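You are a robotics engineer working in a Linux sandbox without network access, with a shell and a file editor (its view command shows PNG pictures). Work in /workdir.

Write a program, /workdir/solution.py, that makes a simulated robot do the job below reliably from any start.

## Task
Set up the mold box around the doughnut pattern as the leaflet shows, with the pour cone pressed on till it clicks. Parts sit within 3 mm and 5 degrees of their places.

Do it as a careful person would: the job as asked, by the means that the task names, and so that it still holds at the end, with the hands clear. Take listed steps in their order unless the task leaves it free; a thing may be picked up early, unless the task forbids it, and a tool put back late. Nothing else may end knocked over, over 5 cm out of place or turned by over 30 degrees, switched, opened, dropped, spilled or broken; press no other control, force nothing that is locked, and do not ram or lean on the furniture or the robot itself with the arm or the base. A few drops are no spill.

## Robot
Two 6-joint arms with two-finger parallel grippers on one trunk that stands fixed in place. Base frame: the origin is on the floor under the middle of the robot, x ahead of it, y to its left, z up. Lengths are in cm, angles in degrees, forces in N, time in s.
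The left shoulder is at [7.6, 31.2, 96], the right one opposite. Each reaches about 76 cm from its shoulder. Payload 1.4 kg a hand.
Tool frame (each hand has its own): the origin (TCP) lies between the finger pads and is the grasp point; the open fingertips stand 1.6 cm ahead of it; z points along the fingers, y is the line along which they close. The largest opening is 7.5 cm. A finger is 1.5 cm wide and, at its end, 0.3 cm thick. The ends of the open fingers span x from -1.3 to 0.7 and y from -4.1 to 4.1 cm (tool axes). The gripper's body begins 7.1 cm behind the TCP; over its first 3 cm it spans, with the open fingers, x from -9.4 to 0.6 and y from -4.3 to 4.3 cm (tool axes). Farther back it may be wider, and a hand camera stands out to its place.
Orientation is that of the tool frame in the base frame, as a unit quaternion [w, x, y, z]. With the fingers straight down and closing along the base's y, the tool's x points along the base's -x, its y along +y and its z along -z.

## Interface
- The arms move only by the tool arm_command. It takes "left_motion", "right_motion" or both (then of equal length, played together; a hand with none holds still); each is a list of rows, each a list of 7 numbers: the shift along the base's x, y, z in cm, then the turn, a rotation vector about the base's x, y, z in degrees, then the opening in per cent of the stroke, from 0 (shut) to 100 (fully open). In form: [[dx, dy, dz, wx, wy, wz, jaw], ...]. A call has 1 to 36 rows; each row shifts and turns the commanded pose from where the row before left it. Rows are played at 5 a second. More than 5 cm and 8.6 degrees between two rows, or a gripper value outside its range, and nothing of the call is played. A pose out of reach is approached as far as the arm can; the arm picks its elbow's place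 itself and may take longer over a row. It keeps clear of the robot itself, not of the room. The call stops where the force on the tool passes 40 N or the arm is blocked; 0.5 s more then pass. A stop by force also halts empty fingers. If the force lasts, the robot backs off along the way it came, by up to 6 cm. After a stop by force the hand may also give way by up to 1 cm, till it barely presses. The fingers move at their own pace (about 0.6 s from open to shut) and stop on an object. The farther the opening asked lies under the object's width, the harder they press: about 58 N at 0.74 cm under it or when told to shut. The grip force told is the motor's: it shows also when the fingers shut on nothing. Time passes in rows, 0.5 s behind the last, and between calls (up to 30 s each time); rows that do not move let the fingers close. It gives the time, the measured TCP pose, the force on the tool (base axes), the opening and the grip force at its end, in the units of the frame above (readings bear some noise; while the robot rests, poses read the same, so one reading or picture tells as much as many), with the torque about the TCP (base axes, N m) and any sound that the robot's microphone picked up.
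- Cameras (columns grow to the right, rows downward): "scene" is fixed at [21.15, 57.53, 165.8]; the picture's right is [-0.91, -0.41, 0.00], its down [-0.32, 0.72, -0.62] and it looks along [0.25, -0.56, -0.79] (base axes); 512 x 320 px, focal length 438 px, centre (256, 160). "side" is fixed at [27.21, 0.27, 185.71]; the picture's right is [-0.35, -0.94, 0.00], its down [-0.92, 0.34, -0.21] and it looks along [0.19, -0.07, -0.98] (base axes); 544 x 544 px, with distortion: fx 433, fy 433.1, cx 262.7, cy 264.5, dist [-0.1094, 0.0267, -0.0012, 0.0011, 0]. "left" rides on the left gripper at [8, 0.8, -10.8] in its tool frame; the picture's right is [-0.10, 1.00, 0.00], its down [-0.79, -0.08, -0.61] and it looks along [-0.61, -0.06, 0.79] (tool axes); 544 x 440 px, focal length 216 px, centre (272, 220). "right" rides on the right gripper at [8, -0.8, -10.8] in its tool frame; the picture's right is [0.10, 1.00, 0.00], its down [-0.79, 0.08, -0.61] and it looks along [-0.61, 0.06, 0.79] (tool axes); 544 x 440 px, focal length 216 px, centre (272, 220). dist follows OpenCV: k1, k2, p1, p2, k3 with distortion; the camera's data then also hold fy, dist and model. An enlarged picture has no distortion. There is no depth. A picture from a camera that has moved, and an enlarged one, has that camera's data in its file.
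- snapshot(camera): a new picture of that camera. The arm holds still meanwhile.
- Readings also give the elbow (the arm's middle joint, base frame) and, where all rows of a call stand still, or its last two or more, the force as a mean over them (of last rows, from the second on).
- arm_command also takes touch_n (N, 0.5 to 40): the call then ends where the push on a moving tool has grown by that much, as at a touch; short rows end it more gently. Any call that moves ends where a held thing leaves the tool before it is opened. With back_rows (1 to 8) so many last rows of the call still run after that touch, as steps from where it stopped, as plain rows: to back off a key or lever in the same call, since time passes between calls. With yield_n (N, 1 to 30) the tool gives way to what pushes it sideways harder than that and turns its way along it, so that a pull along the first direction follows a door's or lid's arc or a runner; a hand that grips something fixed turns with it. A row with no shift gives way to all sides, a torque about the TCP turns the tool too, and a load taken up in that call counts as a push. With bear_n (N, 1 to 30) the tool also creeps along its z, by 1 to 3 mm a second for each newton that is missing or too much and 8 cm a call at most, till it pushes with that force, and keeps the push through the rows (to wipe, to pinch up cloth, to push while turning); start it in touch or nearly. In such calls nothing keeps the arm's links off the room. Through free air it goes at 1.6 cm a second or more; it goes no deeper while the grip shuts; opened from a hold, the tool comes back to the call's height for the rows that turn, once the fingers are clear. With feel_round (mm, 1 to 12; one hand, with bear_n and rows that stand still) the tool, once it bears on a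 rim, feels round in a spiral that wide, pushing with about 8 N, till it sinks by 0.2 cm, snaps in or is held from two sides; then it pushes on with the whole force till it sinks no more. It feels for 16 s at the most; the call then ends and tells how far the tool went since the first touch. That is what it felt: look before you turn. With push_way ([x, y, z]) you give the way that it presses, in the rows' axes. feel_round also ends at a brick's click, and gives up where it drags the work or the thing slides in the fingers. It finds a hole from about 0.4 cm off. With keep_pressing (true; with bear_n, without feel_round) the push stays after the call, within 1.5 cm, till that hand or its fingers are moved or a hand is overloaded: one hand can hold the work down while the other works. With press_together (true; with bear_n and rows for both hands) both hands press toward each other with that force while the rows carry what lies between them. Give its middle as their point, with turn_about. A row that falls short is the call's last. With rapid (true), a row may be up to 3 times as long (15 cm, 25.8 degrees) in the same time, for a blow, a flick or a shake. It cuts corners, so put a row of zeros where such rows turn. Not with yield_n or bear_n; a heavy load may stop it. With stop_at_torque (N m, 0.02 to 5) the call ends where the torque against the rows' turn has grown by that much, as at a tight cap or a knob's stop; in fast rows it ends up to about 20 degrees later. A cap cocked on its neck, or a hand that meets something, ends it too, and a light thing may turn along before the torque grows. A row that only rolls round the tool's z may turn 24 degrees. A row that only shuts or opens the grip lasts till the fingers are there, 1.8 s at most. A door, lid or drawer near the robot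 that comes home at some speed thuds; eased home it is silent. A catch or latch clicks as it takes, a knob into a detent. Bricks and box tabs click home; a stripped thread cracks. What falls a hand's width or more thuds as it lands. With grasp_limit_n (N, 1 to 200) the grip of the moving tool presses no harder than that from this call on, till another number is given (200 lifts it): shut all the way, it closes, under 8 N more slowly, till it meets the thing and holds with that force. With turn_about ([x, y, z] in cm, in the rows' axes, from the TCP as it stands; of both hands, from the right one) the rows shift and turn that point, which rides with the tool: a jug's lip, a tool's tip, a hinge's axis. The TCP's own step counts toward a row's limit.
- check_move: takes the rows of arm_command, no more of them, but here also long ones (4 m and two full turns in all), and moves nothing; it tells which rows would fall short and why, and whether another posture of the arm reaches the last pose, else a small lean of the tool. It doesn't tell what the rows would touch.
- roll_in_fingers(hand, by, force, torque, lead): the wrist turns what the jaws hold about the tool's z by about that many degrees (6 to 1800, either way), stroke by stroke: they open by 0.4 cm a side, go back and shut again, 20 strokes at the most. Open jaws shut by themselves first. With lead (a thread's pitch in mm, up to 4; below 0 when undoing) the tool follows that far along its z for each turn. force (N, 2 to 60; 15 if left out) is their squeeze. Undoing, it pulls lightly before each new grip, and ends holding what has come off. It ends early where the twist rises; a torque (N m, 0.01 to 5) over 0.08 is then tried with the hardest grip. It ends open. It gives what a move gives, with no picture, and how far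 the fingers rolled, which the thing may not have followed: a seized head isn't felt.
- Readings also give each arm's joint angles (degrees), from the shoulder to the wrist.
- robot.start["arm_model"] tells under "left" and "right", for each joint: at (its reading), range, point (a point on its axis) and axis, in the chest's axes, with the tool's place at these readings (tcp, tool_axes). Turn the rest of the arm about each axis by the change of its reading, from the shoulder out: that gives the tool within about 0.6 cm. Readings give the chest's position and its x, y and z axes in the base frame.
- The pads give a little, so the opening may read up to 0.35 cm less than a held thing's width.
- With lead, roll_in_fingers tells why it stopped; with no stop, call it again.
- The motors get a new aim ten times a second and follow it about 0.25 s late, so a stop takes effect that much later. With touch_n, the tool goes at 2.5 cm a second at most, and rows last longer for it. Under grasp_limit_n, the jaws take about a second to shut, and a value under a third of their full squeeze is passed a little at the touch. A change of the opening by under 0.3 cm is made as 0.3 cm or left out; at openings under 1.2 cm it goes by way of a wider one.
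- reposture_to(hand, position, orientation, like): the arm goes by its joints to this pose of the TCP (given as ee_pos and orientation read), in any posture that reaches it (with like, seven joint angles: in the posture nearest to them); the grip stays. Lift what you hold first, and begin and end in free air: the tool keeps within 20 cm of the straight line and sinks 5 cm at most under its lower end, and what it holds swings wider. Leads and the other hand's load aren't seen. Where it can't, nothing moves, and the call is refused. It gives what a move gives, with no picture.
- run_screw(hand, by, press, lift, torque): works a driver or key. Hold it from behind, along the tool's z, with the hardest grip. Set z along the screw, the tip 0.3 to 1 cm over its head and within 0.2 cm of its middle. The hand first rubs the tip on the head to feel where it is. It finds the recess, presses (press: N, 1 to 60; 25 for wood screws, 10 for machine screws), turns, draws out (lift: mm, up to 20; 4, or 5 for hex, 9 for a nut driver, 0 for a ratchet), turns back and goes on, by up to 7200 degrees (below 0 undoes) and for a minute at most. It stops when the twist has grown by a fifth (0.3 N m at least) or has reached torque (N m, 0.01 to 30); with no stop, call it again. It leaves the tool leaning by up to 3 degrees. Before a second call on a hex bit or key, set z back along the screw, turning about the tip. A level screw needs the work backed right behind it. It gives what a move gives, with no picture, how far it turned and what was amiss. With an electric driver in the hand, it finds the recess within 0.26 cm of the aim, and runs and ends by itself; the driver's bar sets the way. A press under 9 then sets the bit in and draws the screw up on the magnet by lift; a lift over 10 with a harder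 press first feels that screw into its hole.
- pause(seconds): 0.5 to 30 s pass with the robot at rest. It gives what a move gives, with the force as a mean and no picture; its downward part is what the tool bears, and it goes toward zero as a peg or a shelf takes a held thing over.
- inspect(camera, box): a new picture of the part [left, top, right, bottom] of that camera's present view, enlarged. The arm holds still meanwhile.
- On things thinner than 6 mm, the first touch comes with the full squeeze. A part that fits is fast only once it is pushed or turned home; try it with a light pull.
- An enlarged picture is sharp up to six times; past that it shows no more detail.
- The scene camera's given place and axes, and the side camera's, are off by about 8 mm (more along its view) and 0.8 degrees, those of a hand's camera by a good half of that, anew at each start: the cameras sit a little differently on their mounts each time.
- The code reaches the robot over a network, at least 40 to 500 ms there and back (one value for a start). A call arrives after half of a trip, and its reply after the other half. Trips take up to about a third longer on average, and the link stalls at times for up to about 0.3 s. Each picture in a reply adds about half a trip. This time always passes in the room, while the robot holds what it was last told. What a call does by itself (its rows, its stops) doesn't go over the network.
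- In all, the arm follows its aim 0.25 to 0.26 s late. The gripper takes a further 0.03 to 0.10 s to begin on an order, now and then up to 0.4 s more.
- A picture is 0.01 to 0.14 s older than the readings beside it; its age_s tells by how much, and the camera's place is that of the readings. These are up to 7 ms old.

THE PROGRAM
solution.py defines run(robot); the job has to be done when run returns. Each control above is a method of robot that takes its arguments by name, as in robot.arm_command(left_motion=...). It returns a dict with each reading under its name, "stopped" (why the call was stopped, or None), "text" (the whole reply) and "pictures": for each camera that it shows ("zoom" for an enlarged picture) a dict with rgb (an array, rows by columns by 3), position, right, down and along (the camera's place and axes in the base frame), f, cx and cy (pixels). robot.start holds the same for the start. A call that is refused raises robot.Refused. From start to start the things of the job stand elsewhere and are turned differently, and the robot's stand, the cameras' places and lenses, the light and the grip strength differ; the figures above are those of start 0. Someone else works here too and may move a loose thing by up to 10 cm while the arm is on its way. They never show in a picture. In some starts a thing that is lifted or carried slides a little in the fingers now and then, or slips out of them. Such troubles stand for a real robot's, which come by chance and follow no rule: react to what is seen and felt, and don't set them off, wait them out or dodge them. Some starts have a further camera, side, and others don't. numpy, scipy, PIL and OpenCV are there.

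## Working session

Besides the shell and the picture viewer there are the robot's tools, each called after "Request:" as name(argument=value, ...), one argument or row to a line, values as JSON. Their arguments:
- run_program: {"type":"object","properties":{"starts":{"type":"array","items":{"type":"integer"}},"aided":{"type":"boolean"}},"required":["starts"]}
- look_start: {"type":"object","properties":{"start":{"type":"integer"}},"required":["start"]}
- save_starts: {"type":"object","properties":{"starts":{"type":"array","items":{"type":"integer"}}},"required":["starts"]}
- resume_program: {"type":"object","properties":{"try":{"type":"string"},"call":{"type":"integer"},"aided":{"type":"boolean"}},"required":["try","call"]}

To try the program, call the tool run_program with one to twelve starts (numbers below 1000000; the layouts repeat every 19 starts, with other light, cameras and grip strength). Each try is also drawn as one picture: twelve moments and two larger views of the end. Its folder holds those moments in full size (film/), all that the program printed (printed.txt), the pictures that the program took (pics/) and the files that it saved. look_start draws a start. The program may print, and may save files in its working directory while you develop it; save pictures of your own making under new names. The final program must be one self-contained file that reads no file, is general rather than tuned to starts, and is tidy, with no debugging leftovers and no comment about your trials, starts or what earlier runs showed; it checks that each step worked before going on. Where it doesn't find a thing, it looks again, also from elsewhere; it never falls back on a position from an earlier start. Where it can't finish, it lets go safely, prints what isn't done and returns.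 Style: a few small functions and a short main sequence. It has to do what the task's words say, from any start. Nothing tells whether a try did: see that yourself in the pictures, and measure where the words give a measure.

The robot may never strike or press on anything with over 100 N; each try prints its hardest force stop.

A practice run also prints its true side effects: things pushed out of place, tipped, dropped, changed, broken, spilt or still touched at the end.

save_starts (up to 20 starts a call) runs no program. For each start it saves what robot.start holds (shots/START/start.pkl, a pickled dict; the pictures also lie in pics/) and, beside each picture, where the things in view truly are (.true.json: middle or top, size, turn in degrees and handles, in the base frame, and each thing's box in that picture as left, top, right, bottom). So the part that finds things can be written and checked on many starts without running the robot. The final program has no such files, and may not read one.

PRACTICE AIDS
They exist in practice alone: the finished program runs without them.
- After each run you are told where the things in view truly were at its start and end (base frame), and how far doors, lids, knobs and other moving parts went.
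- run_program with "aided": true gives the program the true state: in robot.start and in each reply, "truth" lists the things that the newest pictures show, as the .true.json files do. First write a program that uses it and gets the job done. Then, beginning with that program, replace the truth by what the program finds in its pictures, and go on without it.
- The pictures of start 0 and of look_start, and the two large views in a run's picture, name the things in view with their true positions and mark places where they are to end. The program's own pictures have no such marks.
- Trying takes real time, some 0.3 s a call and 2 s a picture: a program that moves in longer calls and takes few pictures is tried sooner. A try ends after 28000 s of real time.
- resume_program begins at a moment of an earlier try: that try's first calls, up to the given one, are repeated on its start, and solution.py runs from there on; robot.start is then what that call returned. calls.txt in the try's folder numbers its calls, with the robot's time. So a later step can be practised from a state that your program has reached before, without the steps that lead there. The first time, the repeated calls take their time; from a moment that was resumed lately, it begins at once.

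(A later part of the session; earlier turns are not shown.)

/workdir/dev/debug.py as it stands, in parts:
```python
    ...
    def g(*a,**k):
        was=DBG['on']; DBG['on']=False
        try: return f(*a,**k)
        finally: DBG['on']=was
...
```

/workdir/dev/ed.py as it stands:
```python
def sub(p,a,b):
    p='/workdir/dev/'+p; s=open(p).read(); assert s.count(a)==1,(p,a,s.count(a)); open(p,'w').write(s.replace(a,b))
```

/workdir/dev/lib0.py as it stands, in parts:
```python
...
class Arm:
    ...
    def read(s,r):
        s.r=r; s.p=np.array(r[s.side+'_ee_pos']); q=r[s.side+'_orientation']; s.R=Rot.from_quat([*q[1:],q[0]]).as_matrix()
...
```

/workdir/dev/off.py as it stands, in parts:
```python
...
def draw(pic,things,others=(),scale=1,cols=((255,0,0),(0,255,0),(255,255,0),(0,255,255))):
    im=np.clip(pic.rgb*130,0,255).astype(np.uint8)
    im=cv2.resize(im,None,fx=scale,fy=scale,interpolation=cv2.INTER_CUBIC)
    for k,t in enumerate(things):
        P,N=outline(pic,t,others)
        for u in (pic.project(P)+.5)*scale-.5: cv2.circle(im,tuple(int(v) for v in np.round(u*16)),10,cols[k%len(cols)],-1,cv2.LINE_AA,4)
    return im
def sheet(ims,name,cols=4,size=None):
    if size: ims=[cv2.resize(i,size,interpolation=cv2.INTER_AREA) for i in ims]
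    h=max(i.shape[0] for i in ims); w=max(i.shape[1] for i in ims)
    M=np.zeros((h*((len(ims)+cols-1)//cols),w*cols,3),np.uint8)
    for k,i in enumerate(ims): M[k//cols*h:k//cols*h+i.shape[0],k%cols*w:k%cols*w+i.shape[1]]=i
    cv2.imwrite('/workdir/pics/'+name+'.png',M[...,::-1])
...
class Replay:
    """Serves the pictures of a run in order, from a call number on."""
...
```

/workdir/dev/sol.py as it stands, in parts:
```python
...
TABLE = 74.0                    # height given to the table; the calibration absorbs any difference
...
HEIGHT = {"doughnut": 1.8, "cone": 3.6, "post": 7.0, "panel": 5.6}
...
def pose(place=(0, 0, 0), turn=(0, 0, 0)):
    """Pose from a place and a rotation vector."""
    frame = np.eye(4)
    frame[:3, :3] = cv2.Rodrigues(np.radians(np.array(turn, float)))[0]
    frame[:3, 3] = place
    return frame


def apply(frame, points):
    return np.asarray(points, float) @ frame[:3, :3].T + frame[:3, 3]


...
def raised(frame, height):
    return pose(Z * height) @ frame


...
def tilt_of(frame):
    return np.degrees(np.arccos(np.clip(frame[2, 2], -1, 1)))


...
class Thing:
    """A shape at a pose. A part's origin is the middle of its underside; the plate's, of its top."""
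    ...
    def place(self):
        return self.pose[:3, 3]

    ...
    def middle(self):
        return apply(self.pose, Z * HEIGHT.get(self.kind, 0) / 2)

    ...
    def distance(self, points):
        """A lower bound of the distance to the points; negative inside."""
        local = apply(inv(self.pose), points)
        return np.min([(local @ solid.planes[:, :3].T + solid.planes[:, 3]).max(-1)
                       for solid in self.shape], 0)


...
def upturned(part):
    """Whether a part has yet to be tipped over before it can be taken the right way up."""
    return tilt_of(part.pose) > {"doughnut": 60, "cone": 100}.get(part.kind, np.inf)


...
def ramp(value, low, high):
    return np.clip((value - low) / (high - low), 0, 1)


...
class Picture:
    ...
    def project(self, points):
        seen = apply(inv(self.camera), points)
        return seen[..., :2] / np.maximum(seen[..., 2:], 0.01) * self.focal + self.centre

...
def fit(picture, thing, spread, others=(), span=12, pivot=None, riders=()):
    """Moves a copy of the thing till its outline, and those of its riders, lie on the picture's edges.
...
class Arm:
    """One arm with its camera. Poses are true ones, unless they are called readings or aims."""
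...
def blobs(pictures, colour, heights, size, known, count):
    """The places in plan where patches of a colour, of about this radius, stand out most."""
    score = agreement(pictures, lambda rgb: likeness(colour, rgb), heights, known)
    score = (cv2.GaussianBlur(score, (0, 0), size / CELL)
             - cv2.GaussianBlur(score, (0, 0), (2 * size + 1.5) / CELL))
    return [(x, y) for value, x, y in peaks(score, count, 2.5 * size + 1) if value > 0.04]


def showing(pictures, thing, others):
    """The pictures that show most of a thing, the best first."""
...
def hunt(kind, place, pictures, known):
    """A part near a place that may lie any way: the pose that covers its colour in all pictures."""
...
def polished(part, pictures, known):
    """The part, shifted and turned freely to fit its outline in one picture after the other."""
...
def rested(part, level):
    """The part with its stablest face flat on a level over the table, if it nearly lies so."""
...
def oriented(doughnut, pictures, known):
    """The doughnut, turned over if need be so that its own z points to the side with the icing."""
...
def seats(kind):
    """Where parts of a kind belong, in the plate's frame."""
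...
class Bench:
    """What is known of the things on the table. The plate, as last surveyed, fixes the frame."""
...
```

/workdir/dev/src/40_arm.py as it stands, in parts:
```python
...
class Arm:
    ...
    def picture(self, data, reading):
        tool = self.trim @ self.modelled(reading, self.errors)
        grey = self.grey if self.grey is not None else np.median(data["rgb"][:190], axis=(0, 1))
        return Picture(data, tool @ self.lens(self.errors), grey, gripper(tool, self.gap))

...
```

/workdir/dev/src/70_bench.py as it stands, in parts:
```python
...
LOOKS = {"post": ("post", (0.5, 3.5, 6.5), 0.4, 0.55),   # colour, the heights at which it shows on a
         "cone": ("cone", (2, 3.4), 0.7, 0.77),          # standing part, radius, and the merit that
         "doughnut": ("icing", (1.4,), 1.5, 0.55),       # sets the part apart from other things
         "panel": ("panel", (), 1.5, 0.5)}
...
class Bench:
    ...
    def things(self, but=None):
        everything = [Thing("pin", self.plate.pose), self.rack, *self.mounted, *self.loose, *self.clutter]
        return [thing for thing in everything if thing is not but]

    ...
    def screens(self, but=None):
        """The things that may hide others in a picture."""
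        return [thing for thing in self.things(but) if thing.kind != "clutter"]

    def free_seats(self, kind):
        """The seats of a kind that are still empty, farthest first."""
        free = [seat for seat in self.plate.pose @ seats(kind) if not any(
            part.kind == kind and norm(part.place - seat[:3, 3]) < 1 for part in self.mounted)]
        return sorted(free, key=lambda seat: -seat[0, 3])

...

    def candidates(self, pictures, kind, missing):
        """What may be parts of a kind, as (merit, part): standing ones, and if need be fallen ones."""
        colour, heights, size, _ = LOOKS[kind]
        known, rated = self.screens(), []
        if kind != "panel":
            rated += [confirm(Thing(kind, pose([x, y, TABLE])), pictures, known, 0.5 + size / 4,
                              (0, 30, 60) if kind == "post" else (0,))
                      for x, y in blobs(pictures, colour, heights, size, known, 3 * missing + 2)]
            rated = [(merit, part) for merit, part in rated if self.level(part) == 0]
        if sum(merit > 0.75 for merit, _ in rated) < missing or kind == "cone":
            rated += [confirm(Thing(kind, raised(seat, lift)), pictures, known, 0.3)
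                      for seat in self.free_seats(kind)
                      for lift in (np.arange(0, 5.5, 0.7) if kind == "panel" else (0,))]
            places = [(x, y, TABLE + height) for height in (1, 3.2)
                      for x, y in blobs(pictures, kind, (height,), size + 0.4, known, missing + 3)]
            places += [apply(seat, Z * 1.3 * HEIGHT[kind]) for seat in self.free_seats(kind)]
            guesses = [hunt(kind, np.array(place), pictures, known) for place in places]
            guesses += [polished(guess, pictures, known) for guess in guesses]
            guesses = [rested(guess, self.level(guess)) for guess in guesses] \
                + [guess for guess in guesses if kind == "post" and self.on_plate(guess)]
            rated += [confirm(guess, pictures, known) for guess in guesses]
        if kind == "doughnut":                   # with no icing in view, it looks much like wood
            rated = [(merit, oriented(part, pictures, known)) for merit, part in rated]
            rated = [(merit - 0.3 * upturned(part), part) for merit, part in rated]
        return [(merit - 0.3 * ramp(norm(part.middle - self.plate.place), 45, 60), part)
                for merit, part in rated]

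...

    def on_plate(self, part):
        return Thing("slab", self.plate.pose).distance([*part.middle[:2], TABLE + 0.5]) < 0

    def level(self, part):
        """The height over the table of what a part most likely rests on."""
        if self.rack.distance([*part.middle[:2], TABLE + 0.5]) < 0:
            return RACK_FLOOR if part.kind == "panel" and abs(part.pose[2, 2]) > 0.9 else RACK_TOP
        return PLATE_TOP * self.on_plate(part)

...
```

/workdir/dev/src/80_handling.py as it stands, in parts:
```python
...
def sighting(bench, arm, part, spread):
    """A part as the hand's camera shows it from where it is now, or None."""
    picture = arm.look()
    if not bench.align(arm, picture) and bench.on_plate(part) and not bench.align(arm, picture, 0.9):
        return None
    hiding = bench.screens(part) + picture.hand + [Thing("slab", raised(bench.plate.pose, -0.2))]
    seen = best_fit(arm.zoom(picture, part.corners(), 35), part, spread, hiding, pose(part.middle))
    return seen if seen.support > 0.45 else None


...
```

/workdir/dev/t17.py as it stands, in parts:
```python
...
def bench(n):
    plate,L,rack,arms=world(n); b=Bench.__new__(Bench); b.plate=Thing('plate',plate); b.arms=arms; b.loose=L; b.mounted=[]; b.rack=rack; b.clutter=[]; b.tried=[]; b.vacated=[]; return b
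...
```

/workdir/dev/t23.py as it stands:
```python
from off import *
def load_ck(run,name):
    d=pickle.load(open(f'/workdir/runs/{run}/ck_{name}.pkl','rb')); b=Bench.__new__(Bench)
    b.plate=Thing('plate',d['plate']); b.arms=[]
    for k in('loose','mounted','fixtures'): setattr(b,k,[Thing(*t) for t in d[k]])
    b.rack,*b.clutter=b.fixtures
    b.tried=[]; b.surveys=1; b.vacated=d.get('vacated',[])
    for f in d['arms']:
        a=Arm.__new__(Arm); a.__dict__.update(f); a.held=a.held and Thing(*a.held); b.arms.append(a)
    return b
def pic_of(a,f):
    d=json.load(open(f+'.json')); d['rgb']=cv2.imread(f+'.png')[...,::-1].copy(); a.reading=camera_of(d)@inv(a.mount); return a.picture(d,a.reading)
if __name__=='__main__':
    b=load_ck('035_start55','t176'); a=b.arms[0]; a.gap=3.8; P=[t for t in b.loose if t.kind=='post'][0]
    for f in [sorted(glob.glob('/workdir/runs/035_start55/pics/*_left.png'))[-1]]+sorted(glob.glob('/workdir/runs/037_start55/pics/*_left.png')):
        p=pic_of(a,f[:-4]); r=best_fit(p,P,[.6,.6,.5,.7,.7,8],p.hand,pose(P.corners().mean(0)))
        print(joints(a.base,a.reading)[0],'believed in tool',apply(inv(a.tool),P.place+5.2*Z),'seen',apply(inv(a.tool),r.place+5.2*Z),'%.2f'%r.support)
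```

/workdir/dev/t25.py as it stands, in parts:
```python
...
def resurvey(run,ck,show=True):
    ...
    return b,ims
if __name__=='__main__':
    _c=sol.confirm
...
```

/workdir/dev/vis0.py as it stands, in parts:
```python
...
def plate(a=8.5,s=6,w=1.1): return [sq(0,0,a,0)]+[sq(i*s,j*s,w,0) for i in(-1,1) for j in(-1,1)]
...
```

```bash
cd /workdir/dev; ls ../runs/062_start112/ck_s*; git -C /workdir status >/dev/null 2>&1; cat > t49.py <<'E'
from t25 import *
_c=sol.confirm
def confirm(g,pics,known,*a):
    r=_c(g,pics,known,*a)
    if g.kind==os.environ.get('K','post') and norm(g.middle[:2]-B[0].plate.place[:2])<12:
        print('   ',g.kind,(g.middle-B[0].plate.place).round(1),round(tilt_of(g.pose)),'%.2f'%r[0]); G.append((g,pics,known))
    return r
sol.confirm=confirm; B=[]; G=[]
_s=sol.Bench.survey
def s(b): B[:]=[b]; _s(b)
sol.Bench.survey=s
sol.Arm.see_fingertips=lambda *a:None
import off
_snap=Replay.snapshot
def snap(s,camera):
    while 'zoom' in s.files[0]: s.files.pop(0)
    return _snap(s,camera)
Replay.snapshot=snap
if __name__=='__main__':
    ims=[]
    for a in sys.argv[1:]:
        G.clear(); b,_=resurvey(*a.split(':')); g,pics,known=G[0]
        t=Thing(g.kind,sorted(b.plate.pose@seats(g.kind),key=lambda s:norm(s[:2,3]-g.place[:2]))[0]); known=[k for k in known if norm(k.place-t.place)>1]
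        for p in showing(pics,t,known)[:4]:
            r=fit(p,t,[.3,.3,.2,.5,.5,8],known+p.hand,8,pose(t.middle)); im=draw(p,[r],known+p.hand,4); u=(p.project(t.middle)*4).astype(int); u=np.clip(u,180,np.array(im.shape[1::-1])-180); im=im[u[1]-180:u[1]+180,u[0]-180:u[0]+180].copy(); cv2.putText(im,'%.2f'%r.support,(5,25),0,.8,(255,255,0),2); ims.append(im)
    sheet(ims,'a',4)
E
grep -n "class Replay" -A14 off.py; cat src/*.py > sol.py; OMP_NUM_THREADS=1 python3 t49.py 062_start112:$(ls ../runs/062_start112/ck_s26* | sed 's/.*ck_//;s/.pkl//') | cut -c1-200
```

```text
../runs/062_start112/ck_s155.pkl
../runs/062_start112/ck_s265.pkl
../runs/062_start112/ck_s473.pkl
../runs/062_start112/ck_s866.pkl
43:class Replay:
44-    """Serves the pictures of a run in order, from a call number on."""
45-    def __init__(s,run,first=1):
46-        s.dir=f'/workdir/runs/{run}/pics/'; n=int(run.split('start')[1])%19
47-        s.start=pickle.load(open(f'/workdir/shots/{n}/start.pkl','rb'))
48-        s.files=[f[:-5] for f in sorted(os.listdir(s.dir)) if f.endswith('.json') and 'true' not in f and int(f.split('_')[0])>=first]
49-    def serve(s,name):
50-        while not s.files[0].endswith(name): s.files.pop(0)
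51-        f=s.files.pop(0); d=json.load(open(s.dir+f+'.json')); d['rgb']=cv2.imread(s.dir+f+'.png')[...,::-1].copy(); return {'pictures':{name:d}}
52-    def snapshot(s,camera): return s.serve(camera)
53-    def inspect(s,camera,box): return s.serve('zoom')
54-def replay(run):
55-    sol.Arm.travel=sol.Arm.settle=lambda *a,**k:None
56-    return Bench(Replay(run))
    post [ 6.3 -5.8  1.3] 0 0.30
062_start112 18s [52.17  6.58 76.2 ] 0 [7, 8] 7 2 []
```

View /workdir/pics/a.png

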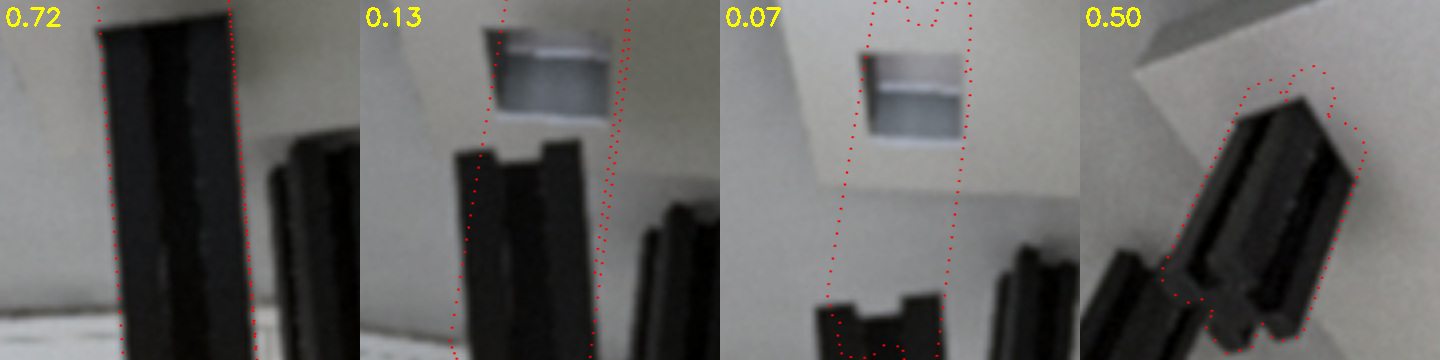

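```bash
cd /workdir/dev; python3 - <<'E'
from ed import sub
s=open('src/70_bench.py').read()
a=s.index('    def candidates'); b=s.index('    def on_plate')
s=s[:a]+'''    def missing(self, kind):
        return len(self.free_seats(kind)) - sum(part.kind == kind for part in self.loose)

    def standing(self, pictures, kind):
        """What may be parts of a kind that stand on the table, as (merit, part)."""
        colour, heights, size, _ = LOOKS[kind]
        rated = [confirm(Thing(kind, pose([x, y, TABLE])), pictures, self.screens(), 0.5 + size / 4,
                         (0, 30, 60) if kind == "post" else (0,))
                 for x, y in blobs(pictures, colour, heights, size, self.things(), 14 if kind == "post" else 5)]
        return [(merit, part) for merit, part in rated if self.level(part) == 0]

    def strayed(self, pictures, kind):
        """What may be parts of a kind that have fallen, or are in or on their seats, as (merit, part)."""
        size, known, free = LOOKS[kind][2] + 0.4, self.things(), self.free_seats(kind)
        places = [(x, y, TABLE + height) for height in (1, 3.2)
                  for x, y in blobs(pictures, kind, (height,), size, known, self.missing(kind) + 3)]
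        places += [apply(seat, Z * 1.3 * HEIGHT[kind]) for seat in free]
        guesses = [hunt(kind, np.array(place), pictures, known) for place in places]
        guesses += [polished(guess, pictures, self.screens()) for guess in guesses]
        guesses = [rested(guess, self.level(guess)) for guess in guesses] \\
            + [guess for guess in guesses if kind == "post" and self.on_plate(guess)]
        return [confirm(guess, pictures, self.screens()) for guess in guesses] + [
            confirm(Thing(kind, raised(seat, lift)), pictures, self.screens(), 0.3)
            for seat in free for lift in (np.arange(0, 5.5, 0.7) if kind == "panel" else (0,))]

    def adopt(self, pictures, rated, enough):
        """Takes the best of these finds for parts that are missing; some may turn out to be seated."""
        for k, (merit, part) in enumerate(rated):
            if part.kind == "doughnut":          # with no icing in view, it looks much like wood
                part = oriented(part, pictures, self.screens())
                merit -= 0.3 * upturned(part)
            rated[k] = merit - 0.3 * ramp(norm(part.middle - self.plate.place), 45, 60), part
        for merit, part in sorted(rated, key=lambda pair: -pair[0]):
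            kind = part.kind
            new = all(other.distance(part.middle) > 0.6
                      for other in self.loose + self.mounted if other.kind == kind)
            if merit > enough and new and self.missing(kind) > 0:
                upright = kind != "cone" and abs(part.pose[2, 2]) > 0.98 and not upturned(part)
                homes = [Thing(kind, seat) for seat in self.free_seats(kind)]
                homes = [home for home in homes if upright and norm(home.middle - part.middle) < 0.5]
                self.mounted += homes
                self.loose += [] if homes else [part]

    def find_parts(self, pictures, kind):
        """Finds the parts of a kind that are not accounted for. A fallen cone may pass for standing."""
        standing = self.standing(pictures, kind) if kind != "panel" and self.missing(kind) > 0 else []
        if kind != "cone":
            self.adopt(pictures, list(standing), 0.75)
        if self.missing(kind) > 0:
            self.adopt(pictures, standing + self.strayed(pictures, kind), LOOKS[kind][3])

'''+s[b:]
open('src/70_bench.py','w').write(s)
sub('src/70_bench.py','''        return [thing for thing in self.things(but) if thing.kind != "clutter"]
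''','''        return [thing for thing in self.things(but) if thing.kind != "clutter"] \\
            + [Thing("slab", raised(self.plate.pose, -0.2))]
''')
sub('src/80_handling.py','''    hiding = bench.screens(part) + picture.hand + [Thing("slab", raised(bench.plate.pose, -0.2))]
''','''    hiding = bench.screens(part) + picture.hand
''')
E
grep -n "screens\|things(" src/*.py | cut -c1-170; ls ../runs/062_start112/pics/*.png | wc -l; grep -cE "snapshot|inspect" ../runs/062_start112/calls.txt; ls ../runs/062_start112/pics/*.png | sed 's/.*\///' | sort -n | sed -n '1,8p;50,60p' | tr '\n' ' '; ls ../runs/062_start112/pics/*.png | sed 's/.*\///' | sort -n | tail -3; grep -E "snapshot|inspect" ../runs/062_start112/calls.txt | sed -n '1,4p;46,56p' | tr '\n' ';'
```

```text
src/70_bench.py:34:    def things(self, but=None):
src/70_bench.py:39:        return self.things(but) + [Thing("slab", self.plate.pose)]
src/70_bench.py:41:    def screens(self, but=None):
src/70_bench.py:43:        return [thing for thing in self.things(but) if thing.kind != "clutter"] \
src/70_bench.py:133:                        or confirm(part, pictures, self.screens(part), 0.3)[0] > 0.6]
src/70_bench.py:144:        known = [thing for thing in self.screens() if thing is not self.rack]
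src/70_bench.py:161:        rated = [confirm(Thing(kind, pose([x, y, TABLE])), pictures, self.screens(), 0.5 + size / 4,
src/70_bench.py:163:                 for x, y in blobs(pictures, colour, heights, size, self.things(), 14 if kind == "post" else 5)]
src/70_bench.py:168:        size, known, free = LOOKS[kind][2] + 0.4, self.things(), self.free_seats(kind)
src/70_bench.py:173:        guesses += [polished(guess, pictures, self.screens()) for guess in guesses]
src/70_bench.py:176:        return [confirm(guess, pictures, self.screens()) for guess in guesses] + [
src/70_bench.py:177:            confirm(Thing(kind, raised(seat, lift)), pictures, self.screens(), 0.3)
src/70_bench.py:184:                part = oriented(part, pictures, self.screens())
src/70_bench.py:218:        hiding = [thing for thing in self.screens() if thing not in riders] + picture.hand \
src/80_handling.py:87:    hiding = bench.screens(part) + picture.hand
229
225
000_left.png 000_right.png 000_scene.png 000_side.png 008_left.png 009_zoom.png 015_left.png 022_left.png 232_left.png 237_left.png 244_right.png 245_zoom.png 250_right.png 256_right.png 259_right.png 262_right.png 268_right.png 273_right.png 279_right.png 1008_right.png
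1013_right.png
1018_right.png
6 19.6 s snapshot;7 20.9 s inspect;11 30.7 s snapshot;16 45.2 s snapshot;191 525.7 s snapshot;196 540.4 s snapshot;202 561.7 s snapshot;203 563.1 s inspect;208 576.5 s snapshot;213 591.1 s snapshot;216 598.9 s snapshot;219 605.9 s snapshot;224 620.1 s snapshot;229 635.6 s snapshot;234 650.2 s snapshot;
```

```bash
cd /workdir/dev; ls; wc -l src/*.py; cat build.sh
```

```text
base.py
blob.py
build.sh
cal.pkl
ck.sh
debug.py
ed.py
kin.py
lib0.py
log0.pkl
m1.py
m10.py
m11.py
m12.py
m13.py
m2.py
m3.py
m4.py
m5.py
m6.py
m7.py
m8.py
m9.py
m_survey.py
off.py
p1.py
rep.py
sol.py
sol_old.py
src
src_ctx4
stats.py
t1.py
t10.py
t11.py
t12.py
t13.py
t14.py
t15.py
t16.py
t17.py
t18.py
t19.py
t2.py
t20.py
t21.py
t22.py
t23.py
t24.py
t25.py
t26.py
t27.py
t28.py
t29.py
t3.py
t30.py
t31.py
t32.py
t33.py
t34.py
t35.py
t36.py
t37.py
t38.py
t39.py
t4.py
t40.py
t41.py
t42.py
t43.py
t44.py
t45.py
t46.py
t47.py
t48.py
t49.py
t5.py
t6.py
t7.py
t8.py
t9.py
vis0.py
   90 src/10_geometry.py
  130 src/20_shapes.py
  219 src/30_vision.py
  234 src/40_arm.py
  217 src/50_finding.py
  154 src/60_planning.py
  234 src/70_bench.py
  292 src/80_handling.py
   40 src/90_main.py
 1610 total
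#!/bin/bash
# usage: build.sh [extra files appended for development]
cd /workdir/dev; cat src/*.py "$@" > /workdir/solution.py; cat src/*.py > sol.py; python3 -m py_compile /workdir/solution.py
```

```bash
cd /workdir/dev; cat src/10_geometry.py src/20_shapes.py src/30_vision.py
```

```text
"""Sets up the mold box: doughnut, pour cone, four corner posts, four panels.

Everything is measured with the hand cameras, by fitting the parts' outlines to the pictures.
The base plate doubles as the target against which each arm is calibrated. The tight fits are
entered edge first, so that the soft wrist can slide them home. Units: cm, degrees, N.
"""
import itertools
from collections import namedtuple

import cv2
import numpy as np
from numpy.linalg import inv, norm
from scipy.optimize import least_squares
from scipy.spatial import ConvexHull
from scipy.spatial.transform import Rotation

X, Y, Z = np.eye(3)
TABLE = 74.0                    # height given to the table; the calibration absorbs any difference
PLATE_TOP = 2.2
SOCKET_DEPTH = 1.4
SOCKET_OFFSET = 6.0
PIN_SHOULDER = 1.8
PIN_TIP = 2.75
RACK_FLOOR = 0.5
RACK_TOP = 1.7
RACK_PITCH = 3.6
HEIGHT = {"doughnut": 1.8, "cone": 3.6, "post": 7.0, "panel": 5.6}
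PANEL_THICKNESS = 0.5


class Trouble(Exception):
    """A step did not work out."""


# ---------------------------------------------------------------- poses (4 x 4 matrices)

def pose(place=(0, 0, 0), turn=(0, 0, 0)):
    """Pose from a place and a rotation vector."""
    frame = np.eye(4)
    frame[:3, :3] = cv2.Rodrigues(np.radians(np.array(turn, float)))[0]
    frame[:3, 3] = place
    return frame


def apply(frame, points):
    return np.asarray(points, float) @ frame[:3, :3].T + frame[:3, 3]


def change(start, end):
    """Shift and rotation vector, in the outer axes, that take one pose to another."""
    turn = Rotation.from_matrix(end[:3, :3] @ start[:3, :3].T).as_rotvec(degrees=True)
    return np.r_[end[:3, 3] - start[:3, 3], turn]


def changed(frame, step):
    """Inverse of change()."""
    result = pose(turn=step[3:]) @ frame
    result[:3, 3] = frame[:3, 3] + step[:3]
    return result


def between(start, end, count):
    """So many poses that lead evenly from one pose up to and including another."""
    return [changed(start, change(start, end) * (k + 1) / count) for k in range(count)]


def raised(frame, height):
    return pose(Z * height) @ frame


def backed(tool, distance):
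    """The tool drawn back from what is between its fingers, as steeply upward as they allow."""
    across = tool[:3, 1]
    way = Z - across * across[2] if abs(across[2]) < 0.9 else -tool[:3, 2]
    return pose(way / norm(way) * distance) @ tool


def yaw_of(frame):
    return np.degrees(np.arctan2(frame[1, 0], frame[0, 0]))


def tilt_of(frame):
    return np.degrees(np.arccos(np.clip(frame[2, 2], -1, 1)))


def tool_pose(place, heading, tilt):
    """Fingers down, swung forward by tilt, toward the given compass heading."""
    return pose(place, Z * heading) @ pose(turn=Y * (180 - tilt))


# ---------------------------------------------------------------- shapes (lists of convex solids)

class Solid:
    def __init__(self, corners):
        hull = ConvexHull(corners)
        self.corners = hull.points[hull.vertices]
        self.planes = np.unique(hull.equations.round(4), axis=0)


def box(xs, ys, zs):
    return Solid(list(itertools.product(xs, ys, zs)))


def lathe(*profile):
    angles = np.linspace(0, 2 * np.pi, 32, endpoint=False)
    return Solid([(r * np.cos(a), r * np.sin(a), z) for r, z in profile for a in angles])


def finger(side):
    """Sections along a finger: z, its far and near edge in x, its thickness."""
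    sections = [(1.6, -0.6, 0.62, 0.28), (0.0, -2.0, 0.66, 0.55), (-2.6, -4.4, 0.72, 1.2),
                (-5.4, -10.0, 0.9, 2.3), (-7.1, -10.0, 0.9, 2.3)]
    rings = [[(x, side * y, z) for x in (far, near) for y in (0, thick)]
             for z, far, near, thick in sections]
    return [Solid(a + b) for a, b in zip(rings, rings[1:])]


CORNERS = [(1, 1), (1, -1), (-1, 1), (-1, -1)]
SHAPES = {
    "doughnut": [lathe(*[(1.9 + 0.98 * np.sin(a), 0.95 - 0.95 * np.cos(a))
                         for a in np.linspace(0, np.pi, 11)])],
    "cone": [lathe((1.1, 0), (1.1, 1.3)), lathe((1.1, 1.3), (1.6, 2.5), (1.6, 3.6))],
    "post": [box((-0.5, 0.5), (-0.5, 0.5), (0.03, 6.96))]
            + [box((0.32 * i, 0.98 * i), (0.32 * j, 0.98 * j), (0.03, 6.96)) for i, j in CORNERS],
    "panel": [Solid([(i * x, j * 0.25, z) for i, j in CORNERS
                     for x, z in ((5.25, 0), (5.45, 0.2), (5.45, 5.4), (5.25, 5.6))])],
    "plate": [box((-8.5, 8.5), (-8.5, 8.5), (-0.001, 0))]
             + [box(SOCKET_OFFSET * i + np.array([-1.035, 1.035]),
                    SOCKET_OFFSET * j + np.array([-1.035, 1.035]), (-0.001, 0)) for i, j in CORNERS],
    "pin": [lathe((0.8, 0), (0.8, PIN_SHOULDER), (0.3, PIN_TIP))],
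    "rack": [box((-4.5, 4.5), (-7, 7), (0, RACK_TOP))],
    "clutter": [box((-0.6, 0.6), (-0.6, 0.6), (0, 3.3))],
    "left finger": finger(1),
    "right finger": finger(-1),
    "palm": [box((-10, 1), (-4.5, 4.5), (-16, -6.3))],
    "camera": [box((7.0, 10.6), (-2.2, 2.2), (-13.5, -10.0)), box((1, 7), (-1.3, 1.3), (-13, -11))],
    "slab": [box((-8.5, 8.5), (-8.5, 8.5), (-PLATE_TOP, 0))],
}


class Thing:
    """A shape at a pose. A part's origin is the middle of its underside; the plate's, of its top."""

    def __init__(self, kind, frame, shape=None):
        self.kind, self.pose = kind, frame
        self.shape = SHAPES[kind] if shape is None else shape
        self.radius = max(norm(solid.corners, axis=1).max() for solid in self.shape)

    @property
    def place(self):
        return self.pose[:3, 3]

    @property
    def middle(self):
        return apply(self.pose, Z * HEIGHT.get(self.kind, 0) / 2)

    def moved(self, motion):
        return Thing(self.kind, motion @ self.pose, self.shape)

    def corners(self):
        return apply(self.pose, np.vstack([solid.corners for solid in self.shape]))

    def blocks(self, eye, points, margin=0.0, reach=1.0):
        """Which sight lines from the eye to the points (or reach times as far) hit this thing."""
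        inward = inv(self.pose)
        eye = apply(inward, eye)
        rays = apply(inward, points) - eye
        hit = np.zeros(len(rays), bool)
        for solid in self.shape:
            slope = rays @ solid.planes[:, :3].T + 1e-12
            cross = (margin - solid.planes[:, :3] @ eye - solid.planes[:, 3]) / slope
            enter = np.where(slope < 0, cross, 0).max(1)
            hit |= np.maximum(enter, 0) < np.where(slope > 0, cross, reach).min(1)
        return hit

    def distance(self, points):
        """A lower bound of the distance to the points; negative inside."""
        local = apply(inv(self.pose), points)
        return np.min([(local @ solid.planes[:, :3].T + solid.planes[:, 3]).max(-1)
                       for solid in self.shape], 0)


def gripper(tool, opening):
    return [Thing("left finger", tool @ pose(Y * opening / 2)),
            Thing("right finger", tool @ pose(-Y * opening / 2)), Thing("palm", tool)]


def upturned(part):
    """Whether a part has yet to be tipped over before it can be taken the right way up."""
    return tilt_of(part.pose) > {"doughnut": 60, "cone": 100}.get(part.kind, np.inf)


def width(held):
    """The extent along the fingers' closing line of a thing that is posed in the tool's frame."""
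    return np.ptp(held.corners()[:, 1])


def surface(shape, spacing):
    """Points that cover a shape: its solids' corners, and points on the lines between them."""
    points = []
    for solid in shape:
        corners = solid.corners[::max(1, len(solid.corners) // 16)]
        for a, b in itertools.combinations(corners, 2):
            points += list(np.linspace(a, b, int(norm(a - b) / spacing) + 2))
    points = np.array(points)
    return points[np.unique(np.rint(points / spacing), axis=0, return_index=True)[1]]


FINGER_POINTS = np.vstack([surface(finger(1)[:2], 0.45), surface(finger(1)[2:], 0.9)])
FINGER_POINTS[:, 2] = np.minimum(FINGER_POINTS[:, 2], 1.15)      # the very tips may touch things
BODY_POINTS = np.vstack([surface(SHAPES["palm"], 1.4), surface(SHAPES["camera"], 0.8) + 0.6 * X])
REAR_POINTS = np.vstack([solid.corners for solid in SHAPES["palm"] + SHAPES["camera"]]
                        + [box((-7.5, -1.5), (-3, 3), (-26, -20)).corners])


def hand_points(opening):
    left = FINGER_POINTS + Y * opening / 2
    return np.vstack([left, left * [1, -1, 1], BODY_POINTS])


# ---------------------------------------------------------------- pictures and outline fitting

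def ramp(value, low, high):
    return np.clip((value - low) / (high - low), 0, 1)


def likeness(kind, rgb):
    """How well colours, given relative to the table's grey, match a kind of thing (0 to 1)."""
    r, g, b = rgb[..., 0], rgb[..., 1], rgb[..., 2]

    def excess(one, other):
        return (one - other) / (one + other + 0.1)

    if kind in ("panel", "panels"):
        return ramp(excess(b, r), 0.08, 0.22)
    if kind == "post":
        return ramp(rgb.max(-1), 0.7, 0.35) * ramp(excess(b, r), 0.3, 0.15)
    if kind == "fingertips":
        return ramp(rgb.max(-1), 0.9, 0.5)
    if kind == "cone":
        return ramp(excess(r, b), 0.12, 0.3) * ramp(excess(g, b), 0.03, 0.12)
    if kind == "icing":
        return ramp(excess(r, g), 0.06, 0.14) * ramp(excess(b, g), 0.0, 0.05)
    return ramp(excess(r, np.minimum(g, b)), 0.07, 0.18)


def sample(image, pixels):
    flat = pixels.reshape(len(pixels), -1, 2).astype(np.float32)
    values = cv2.remap(image, flat[..., 0], flat[..., 1], cv2.INTER_LINEAR,
                       borderMode=cv2.BORDER_REPLICATE)
    return values.reshape(pixels.shape[:-1] + image.shape[2:])


def camera_of(data):
    camera = pose(data["position"])
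    axes = np.c_[data["right"], data["down"], data["along"]]
    camera[:3, :3] = Rotation.from_matrix(axes).as_matrix()
    return camera


class Picture:
    """A picture with its colours relative to the table's grey and the camera's believed pose."""

    def __init__(self, data, camera, grey, hand):
        self.rgb = data["rgb"].astype(np.float32) / np.float32(grey)
        self.size = np.array(self.rgb.shape[1::-1])
        self.focal = data["f"]
        self.centre = np.array([data["cx"], data["cy"]]) - 0.5
        self.data, self.camera, self.hand = data, camera, hand

    @property
    def eye(self):
        return self.camera[:3, 3]

    def project(self, points):
        seen = apply(inv(self.camera), points)
        return seen[..., :2] / np.maximum(seen[..., 2:], 0.01) * self.focal + self.centre

    def contains(self, pixels):
        return ((pixels > 3) & (pixels < self.size - 4)).all(-1)


def solid_outline(picture, corners):
    """Points along a convex solid's silhouette, with their outward normals in the picture."""
    depth = apply(inv(picture.camera), corners)[:, 2] - 1
    ahead = depth > 0
    if ahead.sum() < 2:
        return np.zeros((0, 3)), np.zeros((0, 2))
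    share = (depth[ahead, None] / (depth[ahead, None] - depth[~ahead]))[..., None]
    cuts = corners[ahead, None] * (1 - share) + corners[~ahead] * share
    corners = np.vstack([corners[ahead], cuts.reshape(-1, 3)])
    ring = corners[cv2.convexHull(np.float32(picture.project(corners)), returnPoints=False)[:, 0]]
    edges = np.roll(ring, -1, 0) - ring
    lengths = norm(edges, axis=1) + 1e-9
    ends = np.cumsum(lengths)
    step = 3 * norm(ring.mean(0) - picture.eye) / picture.focal
    along = np.arange(step / 2, ends[-1], step)
    k = np.searchsorted(ends, along)
    points = ring[k] + edges[k] * (1 - (ends[k] - along) / lengths[k])[:, None]
    ways = picture.project(ring[k] + edges[k]) - picture.project(ring[k])
    return points, ways[:, ::-1] * [1, -1] / (norm(ways, axis=1)[:, None] + 1e-9)


def faces_toward(solid, eye):
    """The corners of those faces of a solid that the eye sees at more than a grazing angle."""
    faces = [(plane[:3], solid.corners[np.abs(solid.corners @ plane[:3] + plane[3]) < 0.01])
             for plane in solid.planes]
    return [face for normal, face in faces
            if (eye - face.mean(0)) @ normal > 0.16 * norm(eye - face.mean(0))]


def outline(picture, thing, others):
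    """The stretches of a thing's silhouette that the picture can show.

    A panel mirrors the room when it is seen edge on, so it is outlined face by face.
    """
    solids = [solid.corners for solid in thing.shape]
    if thing.kind == "panel":
        solids = faces_toward(thing.shape[0], apply(inv(thing.pose), picture.eye)) or solids
    pieces = [solid_outline(picture, apply(thing.pose, corners)) for corners in solids]
    points, normals = (np.vstack(part) for part in zip(*pieces))
    keep = picture.contains(picture.project(points))
    points, normals = points[keep], normals[keep]
    keep = np.ones(len(points), bool)
    if thing.kind not in ("plate", "panel"):
        pixel = (points - picture.eye) @ picture.camera[:3, 2:3] / picture.focal
        outside = points + 1.5 * pixel * normals @ picture.camera[:3, :2].T
        keep = ~thing.blocks(picture.eye, outside, reach=9)
    for other in others:
        merges = other.kind == thing.kind == "post"          # black shows no edge before black
        keep &= ~other.blocks(picture.eye, points, margin=0.12, reach=9 if merges else 1)
    return points[keep], normals[keep]


def edge_evidence(picture, kinds, pixels, normals, span):
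    """Offsets across the outline, and how much each looks like the thing's edge at each point."""
    step = max(0.5, span / 12)
    offsets = np.arange(-round(span / step) - 4, round(span / step) + 5) * step
    image = cv2.GaussianBlur(picture.rgb, (0, 0), max(0.6, 0.7 * step))
    line = pixels[:, None] + offsets[:, None] * normals[:, None]
    sideways = (normals[:, ::-1] * [-1, 1])[:, None]
    colours = np.mean([sample(image, line + k * sideways) for k in (-1.2, 0, 1.2)], 0)
    contrast = norm(colours[:, 5:-3] - colours[:, 3:-5], axis=2)
    for kind in set(kinds) - {"plate"}:
        match = likeness(kind, colours[kinds == kind])
        inside, outside = match[:, :-8], match[:, 8:] * (0.4 if kind == "panel" else 1)
        contrast[kinds == kind] *= 0.5 * np.clip(inside - outside, 0, 1)
    return offsets[4:-4], contrast


def importance(slopes, spread):
    """Weights, 1 on average, that favour the few points which alone pin some movement down."""
    lever = (slopes @ inv(slopes.T @ slopes + np.diag(spread ** -2.0)) * slopes).sum(1)
    return 0.5 + 0.5 * lever / lever.mean()


def best_shift(offsets, contrast, slopes, here, spread):
    """Random search for the pose change that lays most of the outline on edges."""
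    merit = contrast / (contrast + max(0.04, np.median(contrast.max(1))))
    merit *= importance(slopes, spread)[:, None]
    span, rows = offsets[-1], np.arange(len(merit))
    stiffness = np.diag(spread ** -2.0) + slopes.T @ slopes / len(merit) * (2.5 / span) ** 2
    root = np.linalg.cholesky(inv(stiffness))
    random = np.random.default_rng(0)
    best = np.zeros((1, 7))
    for width in (1, 0.4, 0.25, 0.15, 0.1):
        trials = best[np.arange(900) % len(best)] + width * random.normal(size=(900, 7)) @ root.T
        trials = np.vstack([best, trials])
        cells = np.rint((trials @ slopes.T + span) / (offsets[1] - offsets[0])).astype(int)
        inside = (cells >= 0) & (cells < len(offsets))
        score = (merit[rows, np.clip(cells, 0, len(offsets) - 1)] * inside).mean(1)
        score -= 0.004 * (((here + trials) / spread) ** 2).sum(1)
        best = trials[np.argsort(-score)[:12]]
    return best[0]


def nearest_shift(offsets, contrast, slopes, here, spread):
    """Robust least squares on the nearest edges; also gives which points found one."""
    span, rows = offsets[-1], np.arange(len(contrast))
    k = np.argmax((contrast * np.exp(-0.5 * (offsets / span) ** 2))[:, 1:-1], 1) + 1
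    before, peak, after = (contrast[rows, k + i] for i in (-1, 0, 1))
    bend = np.minimum(before - 2 * peak + after, -1e-9)
    goal = offsets[k] + 0.5 * (offsets[1] - offsets[0]) * np.clip((before - after) / bend, -1, 1)
    strength, step = ramp(peak, 0.012, 0.04) * importance(slopes, spread), np.zeros(7)
    for scale in (0.6, 0.4, 0.25, 0.25):
        weight = strength / (1 + ((goal - slopes @ step) / (scale * span)) ** 2) ** 2
        weight *= min(0.5, 25 / len(weight))
        step = np.linalg.solve(slopes.T @ (slopes * weight[:, None]) + np.diag(spread ** -2.0),
                               slopes.T @ (weight * goal) - here / spread ** 2)
    return step, strength * (np.abs(goal - slopes @ step) < 1.5)


def fit(picture, thing, spread, others=(), span=12, pivot=None, riders=()):
    """Moves a copy of the thing till its outline, and those of its riders, lie on the picture's edges.

    spread holds the likely shifts and turns about the pivot's axes (the thing's own if left out).
    The outline may also swell or shrink a little, as blur and glare make it do.
    The copy's support is the share of the visible outline that was found, its count the points.
    """
    pivot = thing.pose if pivot is None else pivot
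    spread, here, found = np.r_[spread, 1.5], np.zeros(7), np.zeros(1)

    def motion(x):
        return pivot @ pose(x[:3], x[3:6]) @ inv(pivot)

    for span in [span / 2 ** k for k in range(5) if span / 2 ** k > 4] + [4, 3, 2.5]:
        group = [each.moved(motion(here)) for each in (thing, *riders)]
        lines = [outline(picture, each, [*others, *(rest for rest in group if rest is not each)])
                 for each in group]
        points, normals = (np.vstack(part) for part in zip(*lines))
        if len(points) < 12:
            found = np.zeros(1)
            break
        pixels, own = picture.project(points), apply(inv(motion(here)), points)
        slopes = np.array([((picture.project(apply(motion(here + nudge), own)) - pixels)
                            * normals).sum(1) / 0.001 for nudge in 0.001 * np.eye(7)]).T
        slopes[:, 6] = 1
        kinds = np.repeat([each.kind for each in group], [len(line[0]) for line in lines])
        evidence = edge_evidence(picture, kinds, pixels + here[6] * normals, normals, span)
        if span > 4:
            step = best_shift(*evidence, slopes, here, spread)
        else:
            step, found = nearest_shift(*evidence, slopes, here, spread)
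        here = here + step
    result = thing.moved(motion(here))
    result.support, result.count, result.swell = found.mean(), found.sum(), here[6]
    return result


def best_fit(picture, thing, spread, others, pivot=None):
    """A fit that is tried with an ever wider search till nearly all of the outline is found."""
    fits = []
    for span, share in ((16, 0.4), (40, 1), (80, 1.6)):
        fits.append(fit(picture, thing, np.multiply(spread, share), others, span, pivot))
        if fits[-1].support > 0.95:
            break
    return max(fits, key=lambda found: found.support - 0.03 * fits.index(found))
```

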